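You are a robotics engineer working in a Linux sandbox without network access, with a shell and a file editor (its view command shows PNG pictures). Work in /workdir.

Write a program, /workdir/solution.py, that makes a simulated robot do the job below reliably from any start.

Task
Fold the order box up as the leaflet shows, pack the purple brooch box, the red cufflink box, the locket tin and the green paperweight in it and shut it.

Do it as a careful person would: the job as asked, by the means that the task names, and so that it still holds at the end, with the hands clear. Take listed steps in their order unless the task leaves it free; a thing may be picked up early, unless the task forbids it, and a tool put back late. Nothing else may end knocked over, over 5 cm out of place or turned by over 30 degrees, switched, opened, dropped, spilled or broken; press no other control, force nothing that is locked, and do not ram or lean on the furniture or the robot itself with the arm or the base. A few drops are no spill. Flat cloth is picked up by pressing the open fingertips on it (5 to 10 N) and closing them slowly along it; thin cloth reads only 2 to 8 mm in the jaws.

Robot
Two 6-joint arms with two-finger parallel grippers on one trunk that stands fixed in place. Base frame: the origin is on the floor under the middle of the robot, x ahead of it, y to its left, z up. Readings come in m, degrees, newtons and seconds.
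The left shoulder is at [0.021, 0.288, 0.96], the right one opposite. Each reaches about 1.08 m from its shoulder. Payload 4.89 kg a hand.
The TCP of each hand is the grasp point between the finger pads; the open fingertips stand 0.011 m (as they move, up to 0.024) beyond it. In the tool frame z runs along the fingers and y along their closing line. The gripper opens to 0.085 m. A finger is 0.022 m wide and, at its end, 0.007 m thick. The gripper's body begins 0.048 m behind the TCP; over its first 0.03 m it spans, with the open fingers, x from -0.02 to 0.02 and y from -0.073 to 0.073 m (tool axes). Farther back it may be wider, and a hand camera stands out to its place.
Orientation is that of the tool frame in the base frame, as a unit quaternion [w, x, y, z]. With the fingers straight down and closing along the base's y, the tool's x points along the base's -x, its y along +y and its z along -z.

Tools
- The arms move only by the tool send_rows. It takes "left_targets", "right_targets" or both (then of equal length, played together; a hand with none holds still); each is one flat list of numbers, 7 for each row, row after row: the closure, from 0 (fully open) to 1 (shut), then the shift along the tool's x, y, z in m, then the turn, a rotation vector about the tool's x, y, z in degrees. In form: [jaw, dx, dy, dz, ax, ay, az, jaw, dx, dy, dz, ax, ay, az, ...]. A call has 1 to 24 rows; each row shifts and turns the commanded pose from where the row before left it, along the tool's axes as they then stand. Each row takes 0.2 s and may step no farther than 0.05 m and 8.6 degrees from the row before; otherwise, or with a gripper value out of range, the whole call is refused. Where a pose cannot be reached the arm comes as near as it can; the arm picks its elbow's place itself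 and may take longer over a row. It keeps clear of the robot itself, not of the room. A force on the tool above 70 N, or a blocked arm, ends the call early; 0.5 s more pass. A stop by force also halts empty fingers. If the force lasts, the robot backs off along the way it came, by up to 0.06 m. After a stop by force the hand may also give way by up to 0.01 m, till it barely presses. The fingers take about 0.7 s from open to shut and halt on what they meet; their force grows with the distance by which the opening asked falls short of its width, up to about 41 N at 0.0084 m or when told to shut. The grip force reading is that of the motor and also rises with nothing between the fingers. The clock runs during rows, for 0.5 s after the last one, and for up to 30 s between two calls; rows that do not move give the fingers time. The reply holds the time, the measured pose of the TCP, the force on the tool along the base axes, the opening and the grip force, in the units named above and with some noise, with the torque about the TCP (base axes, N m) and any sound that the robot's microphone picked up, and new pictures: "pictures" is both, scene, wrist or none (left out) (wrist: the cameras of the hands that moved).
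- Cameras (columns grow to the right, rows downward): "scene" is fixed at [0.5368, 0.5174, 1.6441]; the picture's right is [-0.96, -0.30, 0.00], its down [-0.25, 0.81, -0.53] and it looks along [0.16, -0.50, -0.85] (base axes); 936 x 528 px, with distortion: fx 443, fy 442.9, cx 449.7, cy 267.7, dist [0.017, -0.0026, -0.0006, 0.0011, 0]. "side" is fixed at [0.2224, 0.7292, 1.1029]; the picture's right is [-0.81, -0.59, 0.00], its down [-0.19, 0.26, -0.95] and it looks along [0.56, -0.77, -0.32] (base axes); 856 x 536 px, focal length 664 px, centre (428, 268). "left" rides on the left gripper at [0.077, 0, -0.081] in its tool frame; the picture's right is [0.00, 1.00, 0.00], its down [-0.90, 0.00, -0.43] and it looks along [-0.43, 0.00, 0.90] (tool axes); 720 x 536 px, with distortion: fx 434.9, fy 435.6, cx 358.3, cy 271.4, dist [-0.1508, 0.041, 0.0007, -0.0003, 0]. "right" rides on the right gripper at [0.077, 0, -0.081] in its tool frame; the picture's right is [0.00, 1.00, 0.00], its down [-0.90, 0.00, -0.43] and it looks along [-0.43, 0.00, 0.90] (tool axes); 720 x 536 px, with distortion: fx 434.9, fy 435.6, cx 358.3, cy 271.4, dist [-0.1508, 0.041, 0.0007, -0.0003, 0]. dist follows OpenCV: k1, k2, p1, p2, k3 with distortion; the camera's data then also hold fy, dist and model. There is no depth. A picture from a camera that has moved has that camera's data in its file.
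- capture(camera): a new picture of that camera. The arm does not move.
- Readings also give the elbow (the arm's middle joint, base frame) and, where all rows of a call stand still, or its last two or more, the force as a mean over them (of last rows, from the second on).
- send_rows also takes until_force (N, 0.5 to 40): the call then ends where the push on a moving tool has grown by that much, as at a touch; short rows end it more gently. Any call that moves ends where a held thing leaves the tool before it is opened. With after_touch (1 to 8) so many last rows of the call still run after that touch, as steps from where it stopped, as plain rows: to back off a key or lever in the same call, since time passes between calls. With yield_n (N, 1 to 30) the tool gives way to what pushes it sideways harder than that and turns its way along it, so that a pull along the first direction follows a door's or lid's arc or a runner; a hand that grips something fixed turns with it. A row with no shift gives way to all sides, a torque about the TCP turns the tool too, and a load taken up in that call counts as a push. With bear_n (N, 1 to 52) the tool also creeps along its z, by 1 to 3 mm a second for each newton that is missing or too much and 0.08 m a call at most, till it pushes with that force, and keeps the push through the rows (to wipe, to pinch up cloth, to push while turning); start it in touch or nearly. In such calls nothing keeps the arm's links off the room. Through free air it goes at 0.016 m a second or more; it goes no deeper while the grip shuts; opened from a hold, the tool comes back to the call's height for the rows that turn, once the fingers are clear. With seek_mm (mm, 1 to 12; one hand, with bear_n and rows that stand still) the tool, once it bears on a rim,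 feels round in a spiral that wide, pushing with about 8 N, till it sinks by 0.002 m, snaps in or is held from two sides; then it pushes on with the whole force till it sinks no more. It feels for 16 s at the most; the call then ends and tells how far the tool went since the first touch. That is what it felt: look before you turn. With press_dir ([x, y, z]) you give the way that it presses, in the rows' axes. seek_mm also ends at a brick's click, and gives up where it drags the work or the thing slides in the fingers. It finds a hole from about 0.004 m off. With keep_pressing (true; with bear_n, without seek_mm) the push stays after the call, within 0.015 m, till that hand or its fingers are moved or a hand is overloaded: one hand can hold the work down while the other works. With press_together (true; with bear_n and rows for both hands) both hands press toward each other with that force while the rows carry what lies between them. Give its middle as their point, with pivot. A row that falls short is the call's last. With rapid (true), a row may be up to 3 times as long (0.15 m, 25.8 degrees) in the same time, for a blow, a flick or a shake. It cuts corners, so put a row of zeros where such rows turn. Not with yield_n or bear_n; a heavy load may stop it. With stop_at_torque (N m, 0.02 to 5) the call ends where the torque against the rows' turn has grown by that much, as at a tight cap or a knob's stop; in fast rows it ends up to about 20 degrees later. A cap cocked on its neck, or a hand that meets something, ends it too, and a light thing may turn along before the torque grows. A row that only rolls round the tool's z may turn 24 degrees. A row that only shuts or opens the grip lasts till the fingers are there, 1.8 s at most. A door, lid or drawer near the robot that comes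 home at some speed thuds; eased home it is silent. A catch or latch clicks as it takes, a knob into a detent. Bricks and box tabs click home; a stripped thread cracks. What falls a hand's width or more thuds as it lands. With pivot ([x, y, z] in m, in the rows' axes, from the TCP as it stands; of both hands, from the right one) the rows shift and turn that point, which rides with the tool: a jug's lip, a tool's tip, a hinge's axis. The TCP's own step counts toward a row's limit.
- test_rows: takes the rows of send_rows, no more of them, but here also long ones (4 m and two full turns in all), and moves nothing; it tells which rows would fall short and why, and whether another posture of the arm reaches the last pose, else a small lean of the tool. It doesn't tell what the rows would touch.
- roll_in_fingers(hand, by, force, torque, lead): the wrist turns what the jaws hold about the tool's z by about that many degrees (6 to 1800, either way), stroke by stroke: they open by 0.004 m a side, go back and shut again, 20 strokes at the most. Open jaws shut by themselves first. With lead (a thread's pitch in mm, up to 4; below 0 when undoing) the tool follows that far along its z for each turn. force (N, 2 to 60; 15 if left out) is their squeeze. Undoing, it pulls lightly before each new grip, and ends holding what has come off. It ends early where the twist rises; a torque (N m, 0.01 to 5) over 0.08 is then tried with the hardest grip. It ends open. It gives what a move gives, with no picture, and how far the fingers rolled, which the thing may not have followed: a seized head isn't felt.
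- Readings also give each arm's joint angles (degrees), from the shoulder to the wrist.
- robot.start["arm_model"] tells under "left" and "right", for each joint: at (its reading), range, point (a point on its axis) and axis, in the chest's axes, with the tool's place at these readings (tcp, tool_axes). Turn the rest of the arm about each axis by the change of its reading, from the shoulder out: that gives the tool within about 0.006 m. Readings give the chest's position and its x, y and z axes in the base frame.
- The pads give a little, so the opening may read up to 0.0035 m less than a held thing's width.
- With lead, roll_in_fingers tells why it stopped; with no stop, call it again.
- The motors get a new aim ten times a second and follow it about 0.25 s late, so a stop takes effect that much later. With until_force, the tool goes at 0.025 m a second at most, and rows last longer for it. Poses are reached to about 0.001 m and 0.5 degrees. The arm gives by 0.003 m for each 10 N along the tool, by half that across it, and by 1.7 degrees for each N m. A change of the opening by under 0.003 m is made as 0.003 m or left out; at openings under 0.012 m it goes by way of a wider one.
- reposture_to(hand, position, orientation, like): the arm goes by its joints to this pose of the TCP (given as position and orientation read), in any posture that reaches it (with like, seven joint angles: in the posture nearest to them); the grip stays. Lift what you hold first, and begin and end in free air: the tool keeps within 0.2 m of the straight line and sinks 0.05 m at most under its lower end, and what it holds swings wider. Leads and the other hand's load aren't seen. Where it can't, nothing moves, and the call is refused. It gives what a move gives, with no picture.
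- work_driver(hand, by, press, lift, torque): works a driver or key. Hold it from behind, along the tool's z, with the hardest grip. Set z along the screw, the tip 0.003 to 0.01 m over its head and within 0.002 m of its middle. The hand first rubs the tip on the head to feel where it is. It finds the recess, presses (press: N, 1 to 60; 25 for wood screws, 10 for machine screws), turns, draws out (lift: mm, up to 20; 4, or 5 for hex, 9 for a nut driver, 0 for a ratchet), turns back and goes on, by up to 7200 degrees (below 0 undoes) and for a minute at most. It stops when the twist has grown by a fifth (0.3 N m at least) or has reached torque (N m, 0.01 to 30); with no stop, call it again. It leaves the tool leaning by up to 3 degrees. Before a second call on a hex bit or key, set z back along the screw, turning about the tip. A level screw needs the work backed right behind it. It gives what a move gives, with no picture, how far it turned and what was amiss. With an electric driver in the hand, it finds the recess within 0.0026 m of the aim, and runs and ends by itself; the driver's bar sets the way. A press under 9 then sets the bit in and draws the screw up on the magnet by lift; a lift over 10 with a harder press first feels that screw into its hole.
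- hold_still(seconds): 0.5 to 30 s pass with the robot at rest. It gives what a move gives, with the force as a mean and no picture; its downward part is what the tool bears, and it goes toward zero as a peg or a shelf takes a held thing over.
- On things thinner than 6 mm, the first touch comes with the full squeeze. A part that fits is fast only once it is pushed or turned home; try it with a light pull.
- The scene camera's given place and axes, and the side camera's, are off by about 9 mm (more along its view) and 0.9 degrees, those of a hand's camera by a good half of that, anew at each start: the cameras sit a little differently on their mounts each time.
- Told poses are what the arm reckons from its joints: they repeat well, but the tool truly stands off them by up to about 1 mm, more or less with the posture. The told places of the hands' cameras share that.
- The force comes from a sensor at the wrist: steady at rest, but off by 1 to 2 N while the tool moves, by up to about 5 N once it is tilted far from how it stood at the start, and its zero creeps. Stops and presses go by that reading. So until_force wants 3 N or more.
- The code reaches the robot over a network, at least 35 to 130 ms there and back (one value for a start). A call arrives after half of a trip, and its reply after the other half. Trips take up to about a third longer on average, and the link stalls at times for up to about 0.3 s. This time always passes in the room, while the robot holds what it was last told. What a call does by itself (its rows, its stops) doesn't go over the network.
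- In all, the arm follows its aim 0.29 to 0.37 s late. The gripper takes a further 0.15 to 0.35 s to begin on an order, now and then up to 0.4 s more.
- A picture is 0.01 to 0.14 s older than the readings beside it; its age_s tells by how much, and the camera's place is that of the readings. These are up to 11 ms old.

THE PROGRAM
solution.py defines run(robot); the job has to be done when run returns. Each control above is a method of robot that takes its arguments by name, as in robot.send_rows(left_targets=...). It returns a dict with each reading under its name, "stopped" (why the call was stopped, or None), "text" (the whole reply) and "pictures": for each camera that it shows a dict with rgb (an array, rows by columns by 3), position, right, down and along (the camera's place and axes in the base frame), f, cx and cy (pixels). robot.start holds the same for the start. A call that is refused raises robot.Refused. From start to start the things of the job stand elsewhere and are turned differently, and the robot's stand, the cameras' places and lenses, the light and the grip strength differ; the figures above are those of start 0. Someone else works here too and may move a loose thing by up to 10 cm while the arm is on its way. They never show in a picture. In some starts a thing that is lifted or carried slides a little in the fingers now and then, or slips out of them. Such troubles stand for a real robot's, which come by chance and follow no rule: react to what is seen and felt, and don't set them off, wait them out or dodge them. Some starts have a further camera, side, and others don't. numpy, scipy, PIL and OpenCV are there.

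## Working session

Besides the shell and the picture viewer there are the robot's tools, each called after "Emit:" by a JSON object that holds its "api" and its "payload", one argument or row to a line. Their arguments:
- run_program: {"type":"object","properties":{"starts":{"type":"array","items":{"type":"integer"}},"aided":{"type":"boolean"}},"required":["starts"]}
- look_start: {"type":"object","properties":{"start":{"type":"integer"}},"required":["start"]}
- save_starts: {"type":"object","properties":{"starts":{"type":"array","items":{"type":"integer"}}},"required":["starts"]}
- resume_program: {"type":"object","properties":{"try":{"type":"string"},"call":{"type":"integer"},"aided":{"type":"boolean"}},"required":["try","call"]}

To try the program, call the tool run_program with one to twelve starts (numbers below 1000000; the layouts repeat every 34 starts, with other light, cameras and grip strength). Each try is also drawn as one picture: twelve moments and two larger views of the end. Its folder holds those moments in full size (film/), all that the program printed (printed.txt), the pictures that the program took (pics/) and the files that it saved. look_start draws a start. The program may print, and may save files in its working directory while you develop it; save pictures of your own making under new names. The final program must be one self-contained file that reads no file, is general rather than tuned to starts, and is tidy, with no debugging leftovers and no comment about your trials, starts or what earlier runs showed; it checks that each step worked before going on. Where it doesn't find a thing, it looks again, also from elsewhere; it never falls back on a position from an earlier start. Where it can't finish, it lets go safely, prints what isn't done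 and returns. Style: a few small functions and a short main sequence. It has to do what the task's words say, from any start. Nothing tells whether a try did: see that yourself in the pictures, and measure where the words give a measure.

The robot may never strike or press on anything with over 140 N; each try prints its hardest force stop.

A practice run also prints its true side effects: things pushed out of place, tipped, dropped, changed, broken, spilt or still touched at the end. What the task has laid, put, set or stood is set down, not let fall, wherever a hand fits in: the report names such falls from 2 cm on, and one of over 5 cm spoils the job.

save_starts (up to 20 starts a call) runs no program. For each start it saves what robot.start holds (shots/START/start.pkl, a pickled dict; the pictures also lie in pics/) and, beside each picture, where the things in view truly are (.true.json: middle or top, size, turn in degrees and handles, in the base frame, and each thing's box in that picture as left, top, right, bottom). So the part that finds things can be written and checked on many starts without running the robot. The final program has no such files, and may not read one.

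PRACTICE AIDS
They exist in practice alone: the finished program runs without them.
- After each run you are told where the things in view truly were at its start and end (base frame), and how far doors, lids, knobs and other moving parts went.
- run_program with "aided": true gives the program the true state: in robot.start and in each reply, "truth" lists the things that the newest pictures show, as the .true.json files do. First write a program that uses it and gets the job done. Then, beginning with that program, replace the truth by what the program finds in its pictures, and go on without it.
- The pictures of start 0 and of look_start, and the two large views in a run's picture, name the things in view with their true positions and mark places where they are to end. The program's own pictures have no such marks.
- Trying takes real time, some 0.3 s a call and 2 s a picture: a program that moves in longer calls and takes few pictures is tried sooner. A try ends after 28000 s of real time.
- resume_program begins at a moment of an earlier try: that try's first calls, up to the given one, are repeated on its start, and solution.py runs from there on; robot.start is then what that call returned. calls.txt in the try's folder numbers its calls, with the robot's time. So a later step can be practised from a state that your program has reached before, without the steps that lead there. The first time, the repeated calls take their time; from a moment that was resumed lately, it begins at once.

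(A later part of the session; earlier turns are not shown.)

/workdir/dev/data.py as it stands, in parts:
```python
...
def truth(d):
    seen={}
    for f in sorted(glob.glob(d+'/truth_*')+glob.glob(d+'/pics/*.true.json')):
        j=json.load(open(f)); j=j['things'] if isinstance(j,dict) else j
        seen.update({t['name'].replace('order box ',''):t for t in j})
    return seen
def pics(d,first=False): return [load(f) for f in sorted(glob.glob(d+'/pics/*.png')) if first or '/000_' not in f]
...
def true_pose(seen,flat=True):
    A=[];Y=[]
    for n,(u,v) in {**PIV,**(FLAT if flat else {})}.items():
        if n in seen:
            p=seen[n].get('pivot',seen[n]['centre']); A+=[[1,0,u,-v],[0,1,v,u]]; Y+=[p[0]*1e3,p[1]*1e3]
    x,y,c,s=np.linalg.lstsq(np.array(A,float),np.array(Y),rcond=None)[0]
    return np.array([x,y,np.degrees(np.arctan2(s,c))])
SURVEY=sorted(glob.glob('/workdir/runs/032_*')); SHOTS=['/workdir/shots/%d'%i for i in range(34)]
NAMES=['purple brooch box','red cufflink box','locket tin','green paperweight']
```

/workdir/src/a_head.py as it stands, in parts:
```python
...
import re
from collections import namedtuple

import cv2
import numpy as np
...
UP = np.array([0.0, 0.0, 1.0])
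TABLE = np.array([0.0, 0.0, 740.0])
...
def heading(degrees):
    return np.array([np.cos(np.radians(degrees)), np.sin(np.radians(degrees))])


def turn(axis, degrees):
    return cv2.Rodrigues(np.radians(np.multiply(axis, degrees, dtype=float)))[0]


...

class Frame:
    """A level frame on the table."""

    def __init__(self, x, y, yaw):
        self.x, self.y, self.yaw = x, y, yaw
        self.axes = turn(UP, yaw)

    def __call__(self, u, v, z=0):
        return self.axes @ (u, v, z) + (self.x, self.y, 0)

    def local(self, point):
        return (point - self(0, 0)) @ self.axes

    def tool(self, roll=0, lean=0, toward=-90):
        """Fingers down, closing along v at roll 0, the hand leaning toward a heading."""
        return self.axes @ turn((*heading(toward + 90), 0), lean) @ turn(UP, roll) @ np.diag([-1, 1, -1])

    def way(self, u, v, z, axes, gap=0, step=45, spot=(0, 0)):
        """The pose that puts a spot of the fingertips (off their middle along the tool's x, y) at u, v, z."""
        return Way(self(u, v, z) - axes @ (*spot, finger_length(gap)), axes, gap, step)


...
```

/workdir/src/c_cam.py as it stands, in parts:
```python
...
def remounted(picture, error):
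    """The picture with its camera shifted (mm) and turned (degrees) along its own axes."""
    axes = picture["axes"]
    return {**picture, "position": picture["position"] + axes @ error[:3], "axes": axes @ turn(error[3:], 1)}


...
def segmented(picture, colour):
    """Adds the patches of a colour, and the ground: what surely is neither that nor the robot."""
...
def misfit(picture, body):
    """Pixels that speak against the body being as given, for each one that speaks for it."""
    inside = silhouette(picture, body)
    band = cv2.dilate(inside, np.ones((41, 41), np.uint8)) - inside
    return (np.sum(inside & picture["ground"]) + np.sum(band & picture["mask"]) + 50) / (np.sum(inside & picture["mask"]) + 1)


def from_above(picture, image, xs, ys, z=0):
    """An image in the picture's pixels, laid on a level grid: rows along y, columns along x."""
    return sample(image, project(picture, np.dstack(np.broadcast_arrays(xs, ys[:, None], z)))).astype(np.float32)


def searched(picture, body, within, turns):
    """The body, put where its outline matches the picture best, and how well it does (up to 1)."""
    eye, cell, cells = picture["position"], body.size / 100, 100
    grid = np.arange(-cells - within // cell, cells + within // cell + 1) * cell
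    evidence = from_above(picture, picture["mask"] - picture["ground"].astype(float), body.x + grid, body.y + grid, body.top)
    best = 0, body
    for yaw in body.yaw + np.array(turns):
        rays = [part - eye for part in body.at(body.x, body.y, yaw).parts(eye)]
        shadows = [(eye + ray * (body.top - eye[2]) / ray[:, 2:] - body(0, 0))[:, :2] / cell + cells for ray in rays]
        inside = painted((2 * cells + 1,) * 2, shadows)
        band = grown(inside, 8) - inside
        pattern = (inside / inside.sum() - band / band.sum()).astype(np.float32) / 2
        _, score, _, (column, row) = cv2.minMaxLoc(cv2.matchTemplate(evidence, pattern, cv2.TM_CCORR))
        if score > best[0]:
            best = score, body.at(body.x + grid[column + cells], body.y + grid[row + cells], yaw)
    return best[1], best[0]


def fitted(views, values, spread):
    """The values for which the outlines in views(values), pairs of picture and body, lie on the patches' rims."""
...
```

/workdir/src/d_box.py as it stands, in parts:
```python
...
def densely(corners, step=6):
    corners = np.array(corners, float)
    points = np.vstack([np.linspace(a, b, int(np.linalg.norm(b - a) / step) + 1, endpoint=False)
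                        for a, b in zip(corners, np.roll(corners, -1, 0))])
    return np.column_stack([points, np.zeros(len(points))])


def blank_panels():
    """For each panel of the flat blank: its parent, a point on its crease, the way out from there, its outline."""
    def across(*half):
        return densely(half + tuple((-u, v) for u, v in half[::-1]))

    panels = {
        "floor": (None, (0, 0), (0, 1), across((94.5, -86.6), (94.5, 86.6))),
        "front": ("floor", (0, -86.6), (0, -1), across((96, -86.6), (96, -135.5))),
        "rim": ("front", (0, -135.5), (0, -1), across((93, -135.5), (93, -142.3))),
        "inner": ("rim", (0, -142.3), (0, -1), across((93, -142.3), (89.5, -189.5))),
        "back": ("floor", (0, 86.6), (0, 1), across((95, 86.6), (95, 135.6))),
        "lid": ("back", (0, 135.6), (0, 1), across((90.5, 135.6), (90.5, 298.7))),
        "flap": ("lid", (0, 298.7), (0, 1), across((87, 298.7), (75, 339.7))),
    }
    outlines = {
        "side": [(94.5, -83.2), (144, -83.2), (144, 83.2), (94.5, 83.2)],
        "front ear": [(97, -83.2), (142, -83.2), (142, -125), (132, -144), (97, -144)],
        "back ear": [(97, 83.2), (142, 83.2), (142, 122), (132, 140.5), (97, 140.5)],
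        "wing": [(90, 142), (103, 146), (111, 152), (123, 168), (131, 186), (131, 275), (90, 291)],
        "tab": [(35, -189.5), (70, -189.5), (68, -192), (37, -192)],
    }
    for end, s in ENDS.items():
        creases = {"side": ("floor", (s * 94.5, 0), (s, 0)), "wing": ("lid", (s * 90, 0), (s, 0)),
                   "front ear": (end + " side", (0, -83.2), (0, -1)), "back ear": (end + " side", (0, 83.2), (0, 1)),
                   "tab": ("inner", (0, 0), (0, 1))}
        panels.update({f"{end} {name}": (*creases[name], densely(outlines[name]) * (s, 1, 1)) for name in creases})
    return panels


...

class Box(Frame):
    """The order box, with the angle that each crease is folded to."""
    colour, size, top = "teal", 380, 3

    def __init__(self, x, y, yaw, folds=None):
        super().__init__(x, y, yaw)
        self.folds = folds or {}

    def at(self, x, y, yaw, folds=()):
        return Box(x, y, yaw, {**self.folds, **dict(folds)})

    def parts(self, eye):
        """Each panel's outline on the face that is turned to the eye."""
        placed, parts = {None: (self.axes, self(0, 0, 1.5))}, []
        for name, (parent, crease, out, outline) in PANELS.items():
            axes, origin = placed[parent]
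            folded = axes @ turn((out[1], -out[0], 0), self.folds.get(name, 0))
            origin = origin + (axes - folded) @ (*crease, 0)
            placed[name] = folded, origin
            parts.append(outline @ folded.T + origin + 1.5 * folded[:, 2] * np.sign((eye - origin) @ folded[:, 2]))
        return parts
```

View /tmp/s.png

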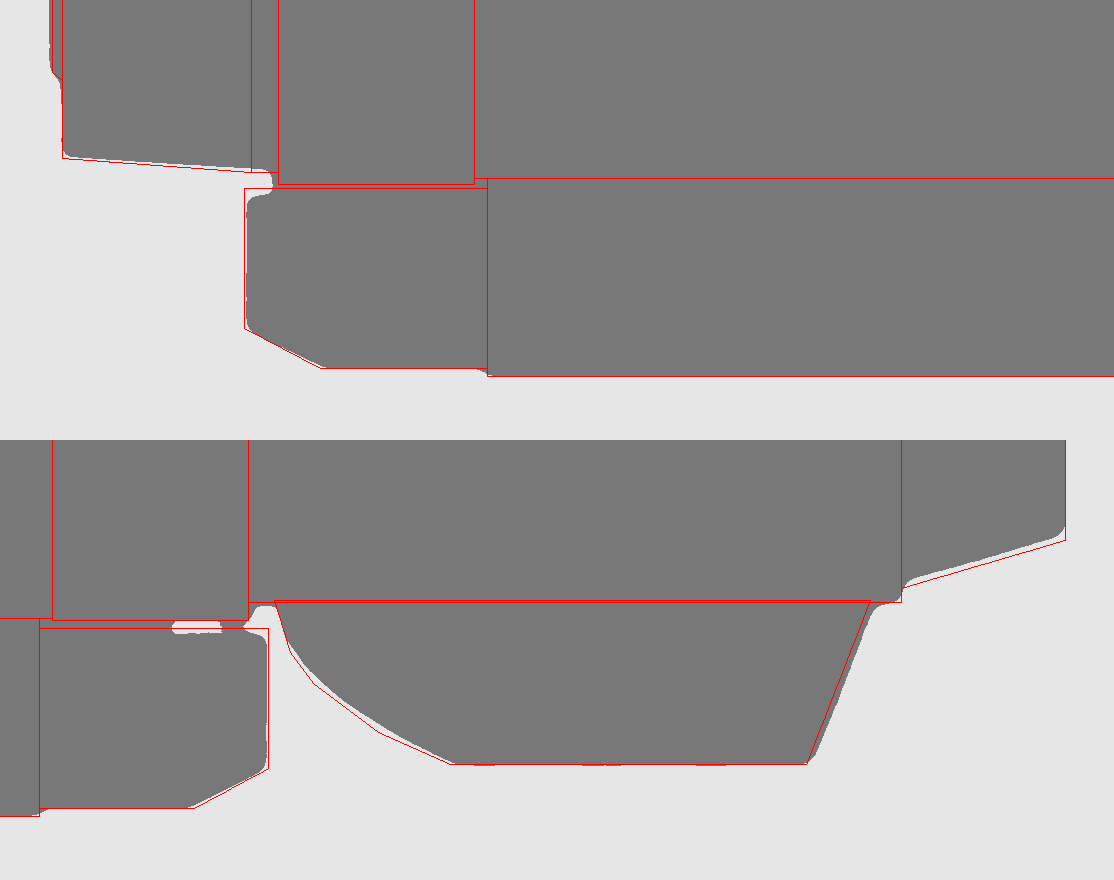

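```bash
cd /workdir; python3 - <<'E'
s=open('src/d_box.py').read()
s=s.replace('across((93, -135.5), (93, -142.3))','across((92.5, -135.5), (92.5, -142.3))').replace('across((93, -142.3), (89.5, -189.5))','across((92.3, -142.3), (89, -189.5))')
s=s.replace('across((87, 298.7), (75, 339.7))','across((85, 298.7), (74, 339.7))')
a=s.index('        "front ear": [('); b=s.index('    }\n    for end')
s=s[:a]+'''        "front ear": [(98.5, -83.2), (142, -83.2), (142, -123), (132.5, -143.4), (98.5, -143.4)],
        "back ear": [(98.5, 83.2), (142, 83.2), (142, 120.5), (132.5, 140), (98.5, 140)],
        "wing": [(90, 142), (98.5, 144.5), (107.5, 150.8), (115, 159), (124, 173), (131, 187.5), (131, 276.3), (90, 292.3)],
        "tab": [(34, -189.5), (71, -189.5), (66, -192.7), (38, -192.7)],
'''+s[b:]
s=s.replace('''    colour, size, top = "teal", 380, 3

    def __init__(self, x, y, yaw, folds=None):
        super().__init__(x, y, yaw)
        self.folds = folds or {}

    def at(self, x, y, yaw, folds=()):
        return Box(x, y, yaw, {**self.folds, **dict(folds)})
''','''    name, colour = "order box", "teal"
    cell, size, top = 4, 390, 3
    folds: dict = field(default_factory=dict)
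''').replace('class Box(Frame):','@dataclass\nclass Box(Frame):')
s+='''@dataclass
class Thing(Frame):
    """A thing to pack: its outline at some heights over its foot, its width in the jaws, its place in the box."""
    cell, size = 2, 70
    foot: float = 12
    name: str = ""
    colour: str = ""
    rings: tuple = ()
    width: float = 0
    is_round: bool = False
    place: tuple = ()

    @property
    def top(self):
        return self.foot + self.rings[-1][0, 2]

    def parts(self, eye):
        return [np.vstack(self.rings) @ self.axes.T + self(0, 0, self.foot)]


def block(name, colour, length, width, height, place):
    outline = densely(np.array([(1, 1), (-1, 1), (-1, -1), (1, -1)]) * (length / 2, width / 2), 3)
    return Thing(0, 0, 0, 12, name, colour, (outline, outline + UP * height), width, False, place)


def disc(name, colour, profile, place):
    circle = np.array([(*heading(angle), 0) for angle in range(0, 360, 6)])
    rings = tuple(circle * radius + UP * z for radius, z in profile)
    return Thing(0, 0, 0, 12, name, colour, rings, 2 * profile[0][0], True, place)


THINGS = (block("purple brooch box", "purple", 52, 52, 20, (-31, 35)),
          block("red cufflink box", "red", 54, 40, 20, (38, 35)),
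          disc("locket tin", "silver", [(24.5, 0), (24.5, 19)], (-33, -29)),
          disc("green paperweight", "green", [(23, 0), (23, 8), (17, 17), (6, 21)], (34, -29)))


'''
open('src/d_box.py','w').write(s)
s=open('src/a_head.py').read()
s=s.replace('''class Frame:
    """A level frame on the table."""

    def __init__(self, x, y, yaw):
        self.x, self.y, self.yaw = x, y, yaw
        self.axes = turn(UP, yaw)
''','''@dataclass
class Frame:
    """A level frame on the table."""
    x: float
    y: float
    yaw: float

    @property
    def axes(self):
        return turn(UP, self.yaw)

    def at(self, x, y, yaw, **changes):
        return replace(self, x=x, y=y, yaw=yaw, **changes)
''').replace('from collections import namedtuple\n','from collections import namedtuple\nfrom dataclasses import dataclass, field, replace\n')
open('src/a_head.py','w').write(s)
s=open('src/c_cam.py').read()
s=s.replace('body.size / 100, 100','body.cell, body.size // body.cell')
open('src/c_cam.py','w').write(s)
E
cat > /tmp/t2.py <<'E'
import sys,time; sys.path.insert(0,'/workdir/dev')
from data import *
def table_edge(pictures, box):
    xs, ys = np.arange(400, box.x, 4), box.y + np.arange(-300, 400, 8)
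    votes = sum(from_above(p, np.where(p['mask'], 0, 2.0 * segmented(p, "wood")["mask"] - 1), xs, ys).sum(0) for p in pictures)
    return xs[::-1][np.argmin(np.cumsum(votes)[::-1])]
for d in SURVEY:
    T=truth(d); tp=true_pose(T); P=pics(d); t0=time.time()
    V=[segmented(p,'teal') for p in P[3:6]+P[7:9]]
    b1,s1=searched(V[0],Box(*tp+(30,30,3)),300,range(-180,180,6))
    def views(v): return [(remounted(p,v[3:9] if p['camera']=='left' else v[9:]),Box(*v[:3])) for p in V]
    v=fitted(views,np.r_[b1.x,b1.y,b1.yaw,np.zeros(12)],np.array([30,30,10]+([5]*3+[.6]*3)*2))
    print(d[-2:],'%.2f'%s1,(v[:3]-tp).round(2),'edge',table_edge([q[0] for q in views(v)],Box(*tp)),'%.1f'%(time.time()-t0))
    if len(P)<15: continue
    for k,th in enumerate(THINGS):
        t=T[th.name]; c=np.array(t['centre'])*1000-TABLE; t0=time.time()
        p=segmented(remounted(P[9],v[9:]),th.colour)
        g,s=searched(p,th.at(780,-180,0),350,[0] if th.is_round else range(0,180,10)); t1=time.time()
        p=segmented(remounted(P[11+k],v[9:]),th.colour)
        g2,s2=searched(p,g,120,[0] if th.is_round else range(0,180,10))
        w=fitted(lambda w:[(p,th.at(*w[:3],foot=w[3]))],np.array([g2.x,g2.y,g2.yaw,8]),np.array([20,20,20,20]))
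        print('    %-6s'%th.colour,'%.2f %.2f'%(s,s2),(np.array([g.x,g.y])-c[:2]).round(0),(w[:2]-c[:2]).round(1),'yaw %.1f'%((w[2]-t['yaw']+45)%90-45),'foot %.1f'%w[3],'mis %.2f'%misfit(p,th.at(*w[:3],foot=w[3])),'%.1f %.1f'%(t1-t0,time.time()-t1))
E
python3 /tmp/t2.py
```

```text
35 0.85 [ 0.23 -0.56  0.1 ] edge 576.0 1.5
    purple 0.90 0.93 [ 1. -1.] [-0.9 -0.9] yaw -0.2 foot 14.4 mis 0.02 0.1 0.1
    red    0.95 0.93 [ 1. -1.] [-0.4 -1.3] yaw -0.2 foot 18.5 mis 0.07 0.1 0.1
    silver 0.85 0.88 [ 0. -2.] [-2.   5.4] yaw -18.1 foot 4.1 mis 0.07 0.1 0.1
    green  0.90 0.92 [0. 0.] [-0.9 -0. ] yaw -20.7 foot 15.4 mis 0.03 0.1 0.1
36 0.87 [ 1.14 -0.5   0.68] edge 488.0 1.0
41 0.78 [ 0.87 -1.31 -0.45] edge 628.0 2.1
    purple 0.89 0.92 [ 0. -2.] [-2.6 -0.6] yaw -0.4 foot 11.6 mis 0.03 0.1 0.1
    red    0.93 0.91 [-1. -3.] [-1. -1.] yaw 0.0 foot 14.0 mis 0.06 0.1 0.1
    silver 0.96 0.89 [ 1. -2.] [-1.9  2.1] yaw -2.9 foot 8.5 mis 0.09 0.0 0.1
    green  0.93 0.89 [-2. -3.] [0.1 1.3] yaw -4.8 foot 8.6 mis 0.06 0.0 0.1
43 0.87 [0.49 0.12 0.6 ] edge 572.0 1.6
    purple 0.83 0.94 [ 2. -2.] [ 1.2 -1.8] yaw 0.5 foot 16.3 mis 0.01 0.1 0.1
    red    0.90 0.93 [ 2. -1.] [ 1.8 -0.3] yaw 0.0 foot 18.7 mis 0.07 0.1 0.1
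    silver 0.75 0.90 [ 1. -1.] [0.2 6. ] yaw -7.1 foot 5.2 mis 0.09 0.0 0.1
    green  0.82 0.90 [6. 1.] [-0.  2.] yaw -9.1 foot 13.7 mis 0.04 0.1 0.1
45 0.85 [ 0.6   0.68 -0.58] edge 576.0 1.6
    purple 0.76 0.79 [1. 2.] [-2.2 -0.7] yaw -0.9 foot 18.9 mis 0.00 0.1 0.1
    red    0.86 0.93 [0. 2.] [-2.1  1.5] yaw -0.5 foot 14.5 mis 0.04 0.1 0.1
    silver 0.83 0.92 [3. 1.] [-1.3 -1. ] yaw -42.9 foot 18.9 mis 0.03 0.0 0.1
    green  0.86 0.90 [ 3. 10.] [-0.4 -0.1] yaw 44.5 foot 18.9 mis 0.01 0.0 0.1
47 0.82 [ 0.43 -0.24  0.43] edge 628.0 2.0
    purple 0.91 0.92 [0. 1.] [0.1 0.4] yaw 0.2 foot 14.7 mis 0.02 0.1 0.1
    red    0.88 0.92 [-1.  1.] [-0.1  0.9] yaw 0.2 foot 19.2 mis 0.07 0.1 0.1
    silver 0.92 0.84 [1. 0.] [-1.   9.1] yaw -19.3 foot 0.1 mis 0.08 0.0 0.1
    green  0.93 0.93 [-4.  0.] [-0.7  1.5] yaw -21.5 foot 15.0 mis 0.02 0.1 0.1
49 0.87 [0.13 0.66 0.58] edge 556.0 1.3
    purple 0.92 0.93 [3. 0.] [-0.7  1.1] yaw 0.2 foot 14.2 mis 0.02 0.1 0.1
    red    0.92 0.91 [-1.  1.] [-0.6  1.8] yaw -0.1 foot 14.5 mis 0.04 0.1 0.1
    silver 0.90 0.86 [1. 0.] [-1.8  7.8] yaw -13.0 foot 2.6 mis 0.09 0.0 0.1
    green  0.85 0.89 [-2.  6.] [-1.   2.3] yaw -10.0 foot 14.7 mis 0.05 0.0 0.1
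51 0.89 [-0.06  1.32  0.63] edge 624.0 0.9
52 0.82 [-0.24  1.08  0.46] edge 520.0 1.0
56 0.82 [0.26 0.35 0.18] edge 628.0 1.6
57 0.90 [ 0.26 -0.48  0.67] edge 628.0 1.6
62 0.86 [ 0.27 -0.66  0.18] edge 576.0 2.1
    purple 0.89 0.94 [0. 1.] [0.7 1.1] yaw 0.2 foot 14.9 mis 0.02 0.1 0.1
    red    0.84 0.93 [1. 3.] [ 0.8 -1.7] yaw 0.3 foot 18.6 mis 0.04 0.1 0.1
    silver 0.86 0.88 [ 1. -1.] [0.2 3.5] yaw -15.6 foot 10.6 mis 0.09 0.0 0.1
    green  0.91 0.91 [2. 5.] [0.5 1.1] yaw -19.6 foot 15.8 mis 0.03 0.0 0.1
```

```bash
cd /workdir; cat > /tmp/t4.py <<'E'
import sys,time; sys.path.insert(0,'/workdir/dev')
from data import *
ims=[]; L={}
for i,d in enumerate(SHOTS):
    T=truth(d); tp=true_pose(T); p=[p for p in pics(d,True) if p['camera']=='scene'][0]
    q=segmented(p,'teal'); b=Box(*tp)
    g,s=searched(q,b,60,range(-4,5,2))
    xs=np.arange(400,1200,4); ys=np.arange(-550,800,4)
    dx,dy=g.x-b.x,g.y-b.y
    im=np.dstack([from_above(p,p['rgb'][...,k],xs+dx,ys+dy) for k in(2,1,0)]).astype(np.uint8)
    w=from_above(p,np.where(q['mask'],0,2.0*segmented(p,'wood')['mask']-1),xs+dx,np.arange(-300,500,8)+dy).sum(0)[xs<b.x]
    e=xs[:len(w)][::-1][np.argmin(np.cumsum(w)[::-1])]
    im=np.ascontiguousarray(im.transpose(1,0,2)[::-1,::-1]); r=len(xs)-1-(e-400)//4
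    cv2.line(im,(0,r),(400,r),(0,0,255),1); cv2.putText(im,f'{i} {e}',(3,14),0,0.5,(0,255,255),1); ims.append(im)
    L[i]=dict(pose=tp,edge=e,T=T)
    it=np.array([T[n]['centre'][:2] for n in NAMES if n in T])*1000
    lf=T.get('box leaflet')
    print(i,tp.round(0),e,len(it),len(it) and it[:,1].max().round(0),len(it) and np.linalg.norm(it-(60,-420),axis=1).max().round(0),lf and (lf['centre'][:2],lf['yaw']))
print(lf)
pickle.dump(L,open('/workdir/dev/layouts.pkl','wb'))
ims+=[ims[0]*0]; cv2.imwrite('/tmp/s.png',np.vstack([np.hstack(ims[i:i+5]) for i in range(0,35,5)]))
E
python3 /tmp/t4.py
```

```text
0 [765.  91.   8.] 624 4 -194.0 842.0 None
1 [755. 154. -21.] 572 4 -127.0 798.0 None
2 [798. 184.  36.] 696 4 -131.0 921.0 None
3 [788. 172.  18.] 620 4 -102.0 863.0 None
4 [745. 188. -33.] 744 4 -118.0 793.0 None
5 [826. 175.  13.] 620 4 -135.0 806.0 None
6 [806. 273. -22.] 624 4 -126.0 870.0 None
7 [778. 195.  23.] 632 4 -122.0 916.0 None
8 [769. 215.  24.] 640 4 -81.0 798.0 None
9 [791. 186. -35.] 524 4 -115.0 731.0 None
10 [724. 112.   6.] 576 4 -159.0 747.0 None
11 [754.  38.  -7.] 400 4 -285.0 751.0 None
12 [831. 215.  -7.] 572 4 -140.0 775.0 None
13 [786. 167.   3.] 624 4 -101.0 880.0 None
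14 [816. 225. -36.] 572 4 -98.0 817.0 None
15 [803. 111. -15.] 580 4 -177.0 837.0 None
16 [777. 275.   5.] 568 4 -30.0 803.0 None
17 [845. 166. -11.] 624 4 -211.0 886.0 None
18 [779. 373.  -4.] 616 4 -81.0 816.0 None
19 [746.  34.  -2.] 624 4 -253.0 827.0 None
20 [718. 188.  17.] 580 4 -144.0 773.0 None
21 [784. 268. -30.] 628 4 -70.0 861.0 None
22 [799. 350. -33.] 620 4 24.0 912.0 None
23 [847. 176. -13.] 628 4 -223.0 904.0 None
24 [763.  97.   0.] 624 4 -257.0 782.0 None
25 [802. 101.  20.] 632 4 -162.0 851.0 None
26 [725.  84.  14.] 548 4 -158.0 830.0 None
27 [746. 149. -15.] 572 4 -165.0 761.0 None
28 [754.  15. -23.] 400 4 -267.0 818.0 None
29 [775. 190.  -9.] 536 4 -126.0 793.0 None
30 [813. 197. -39.] 624 4 -91.0 890.0 None
31 [801. 244.  30.] 616 4 -84.0 895.0 None
32 [787. 143. -36.] 632 4 -148.0 826.0 None
33 [736. 259. -23.] 572 4 -111.0 792.0 None
None
```

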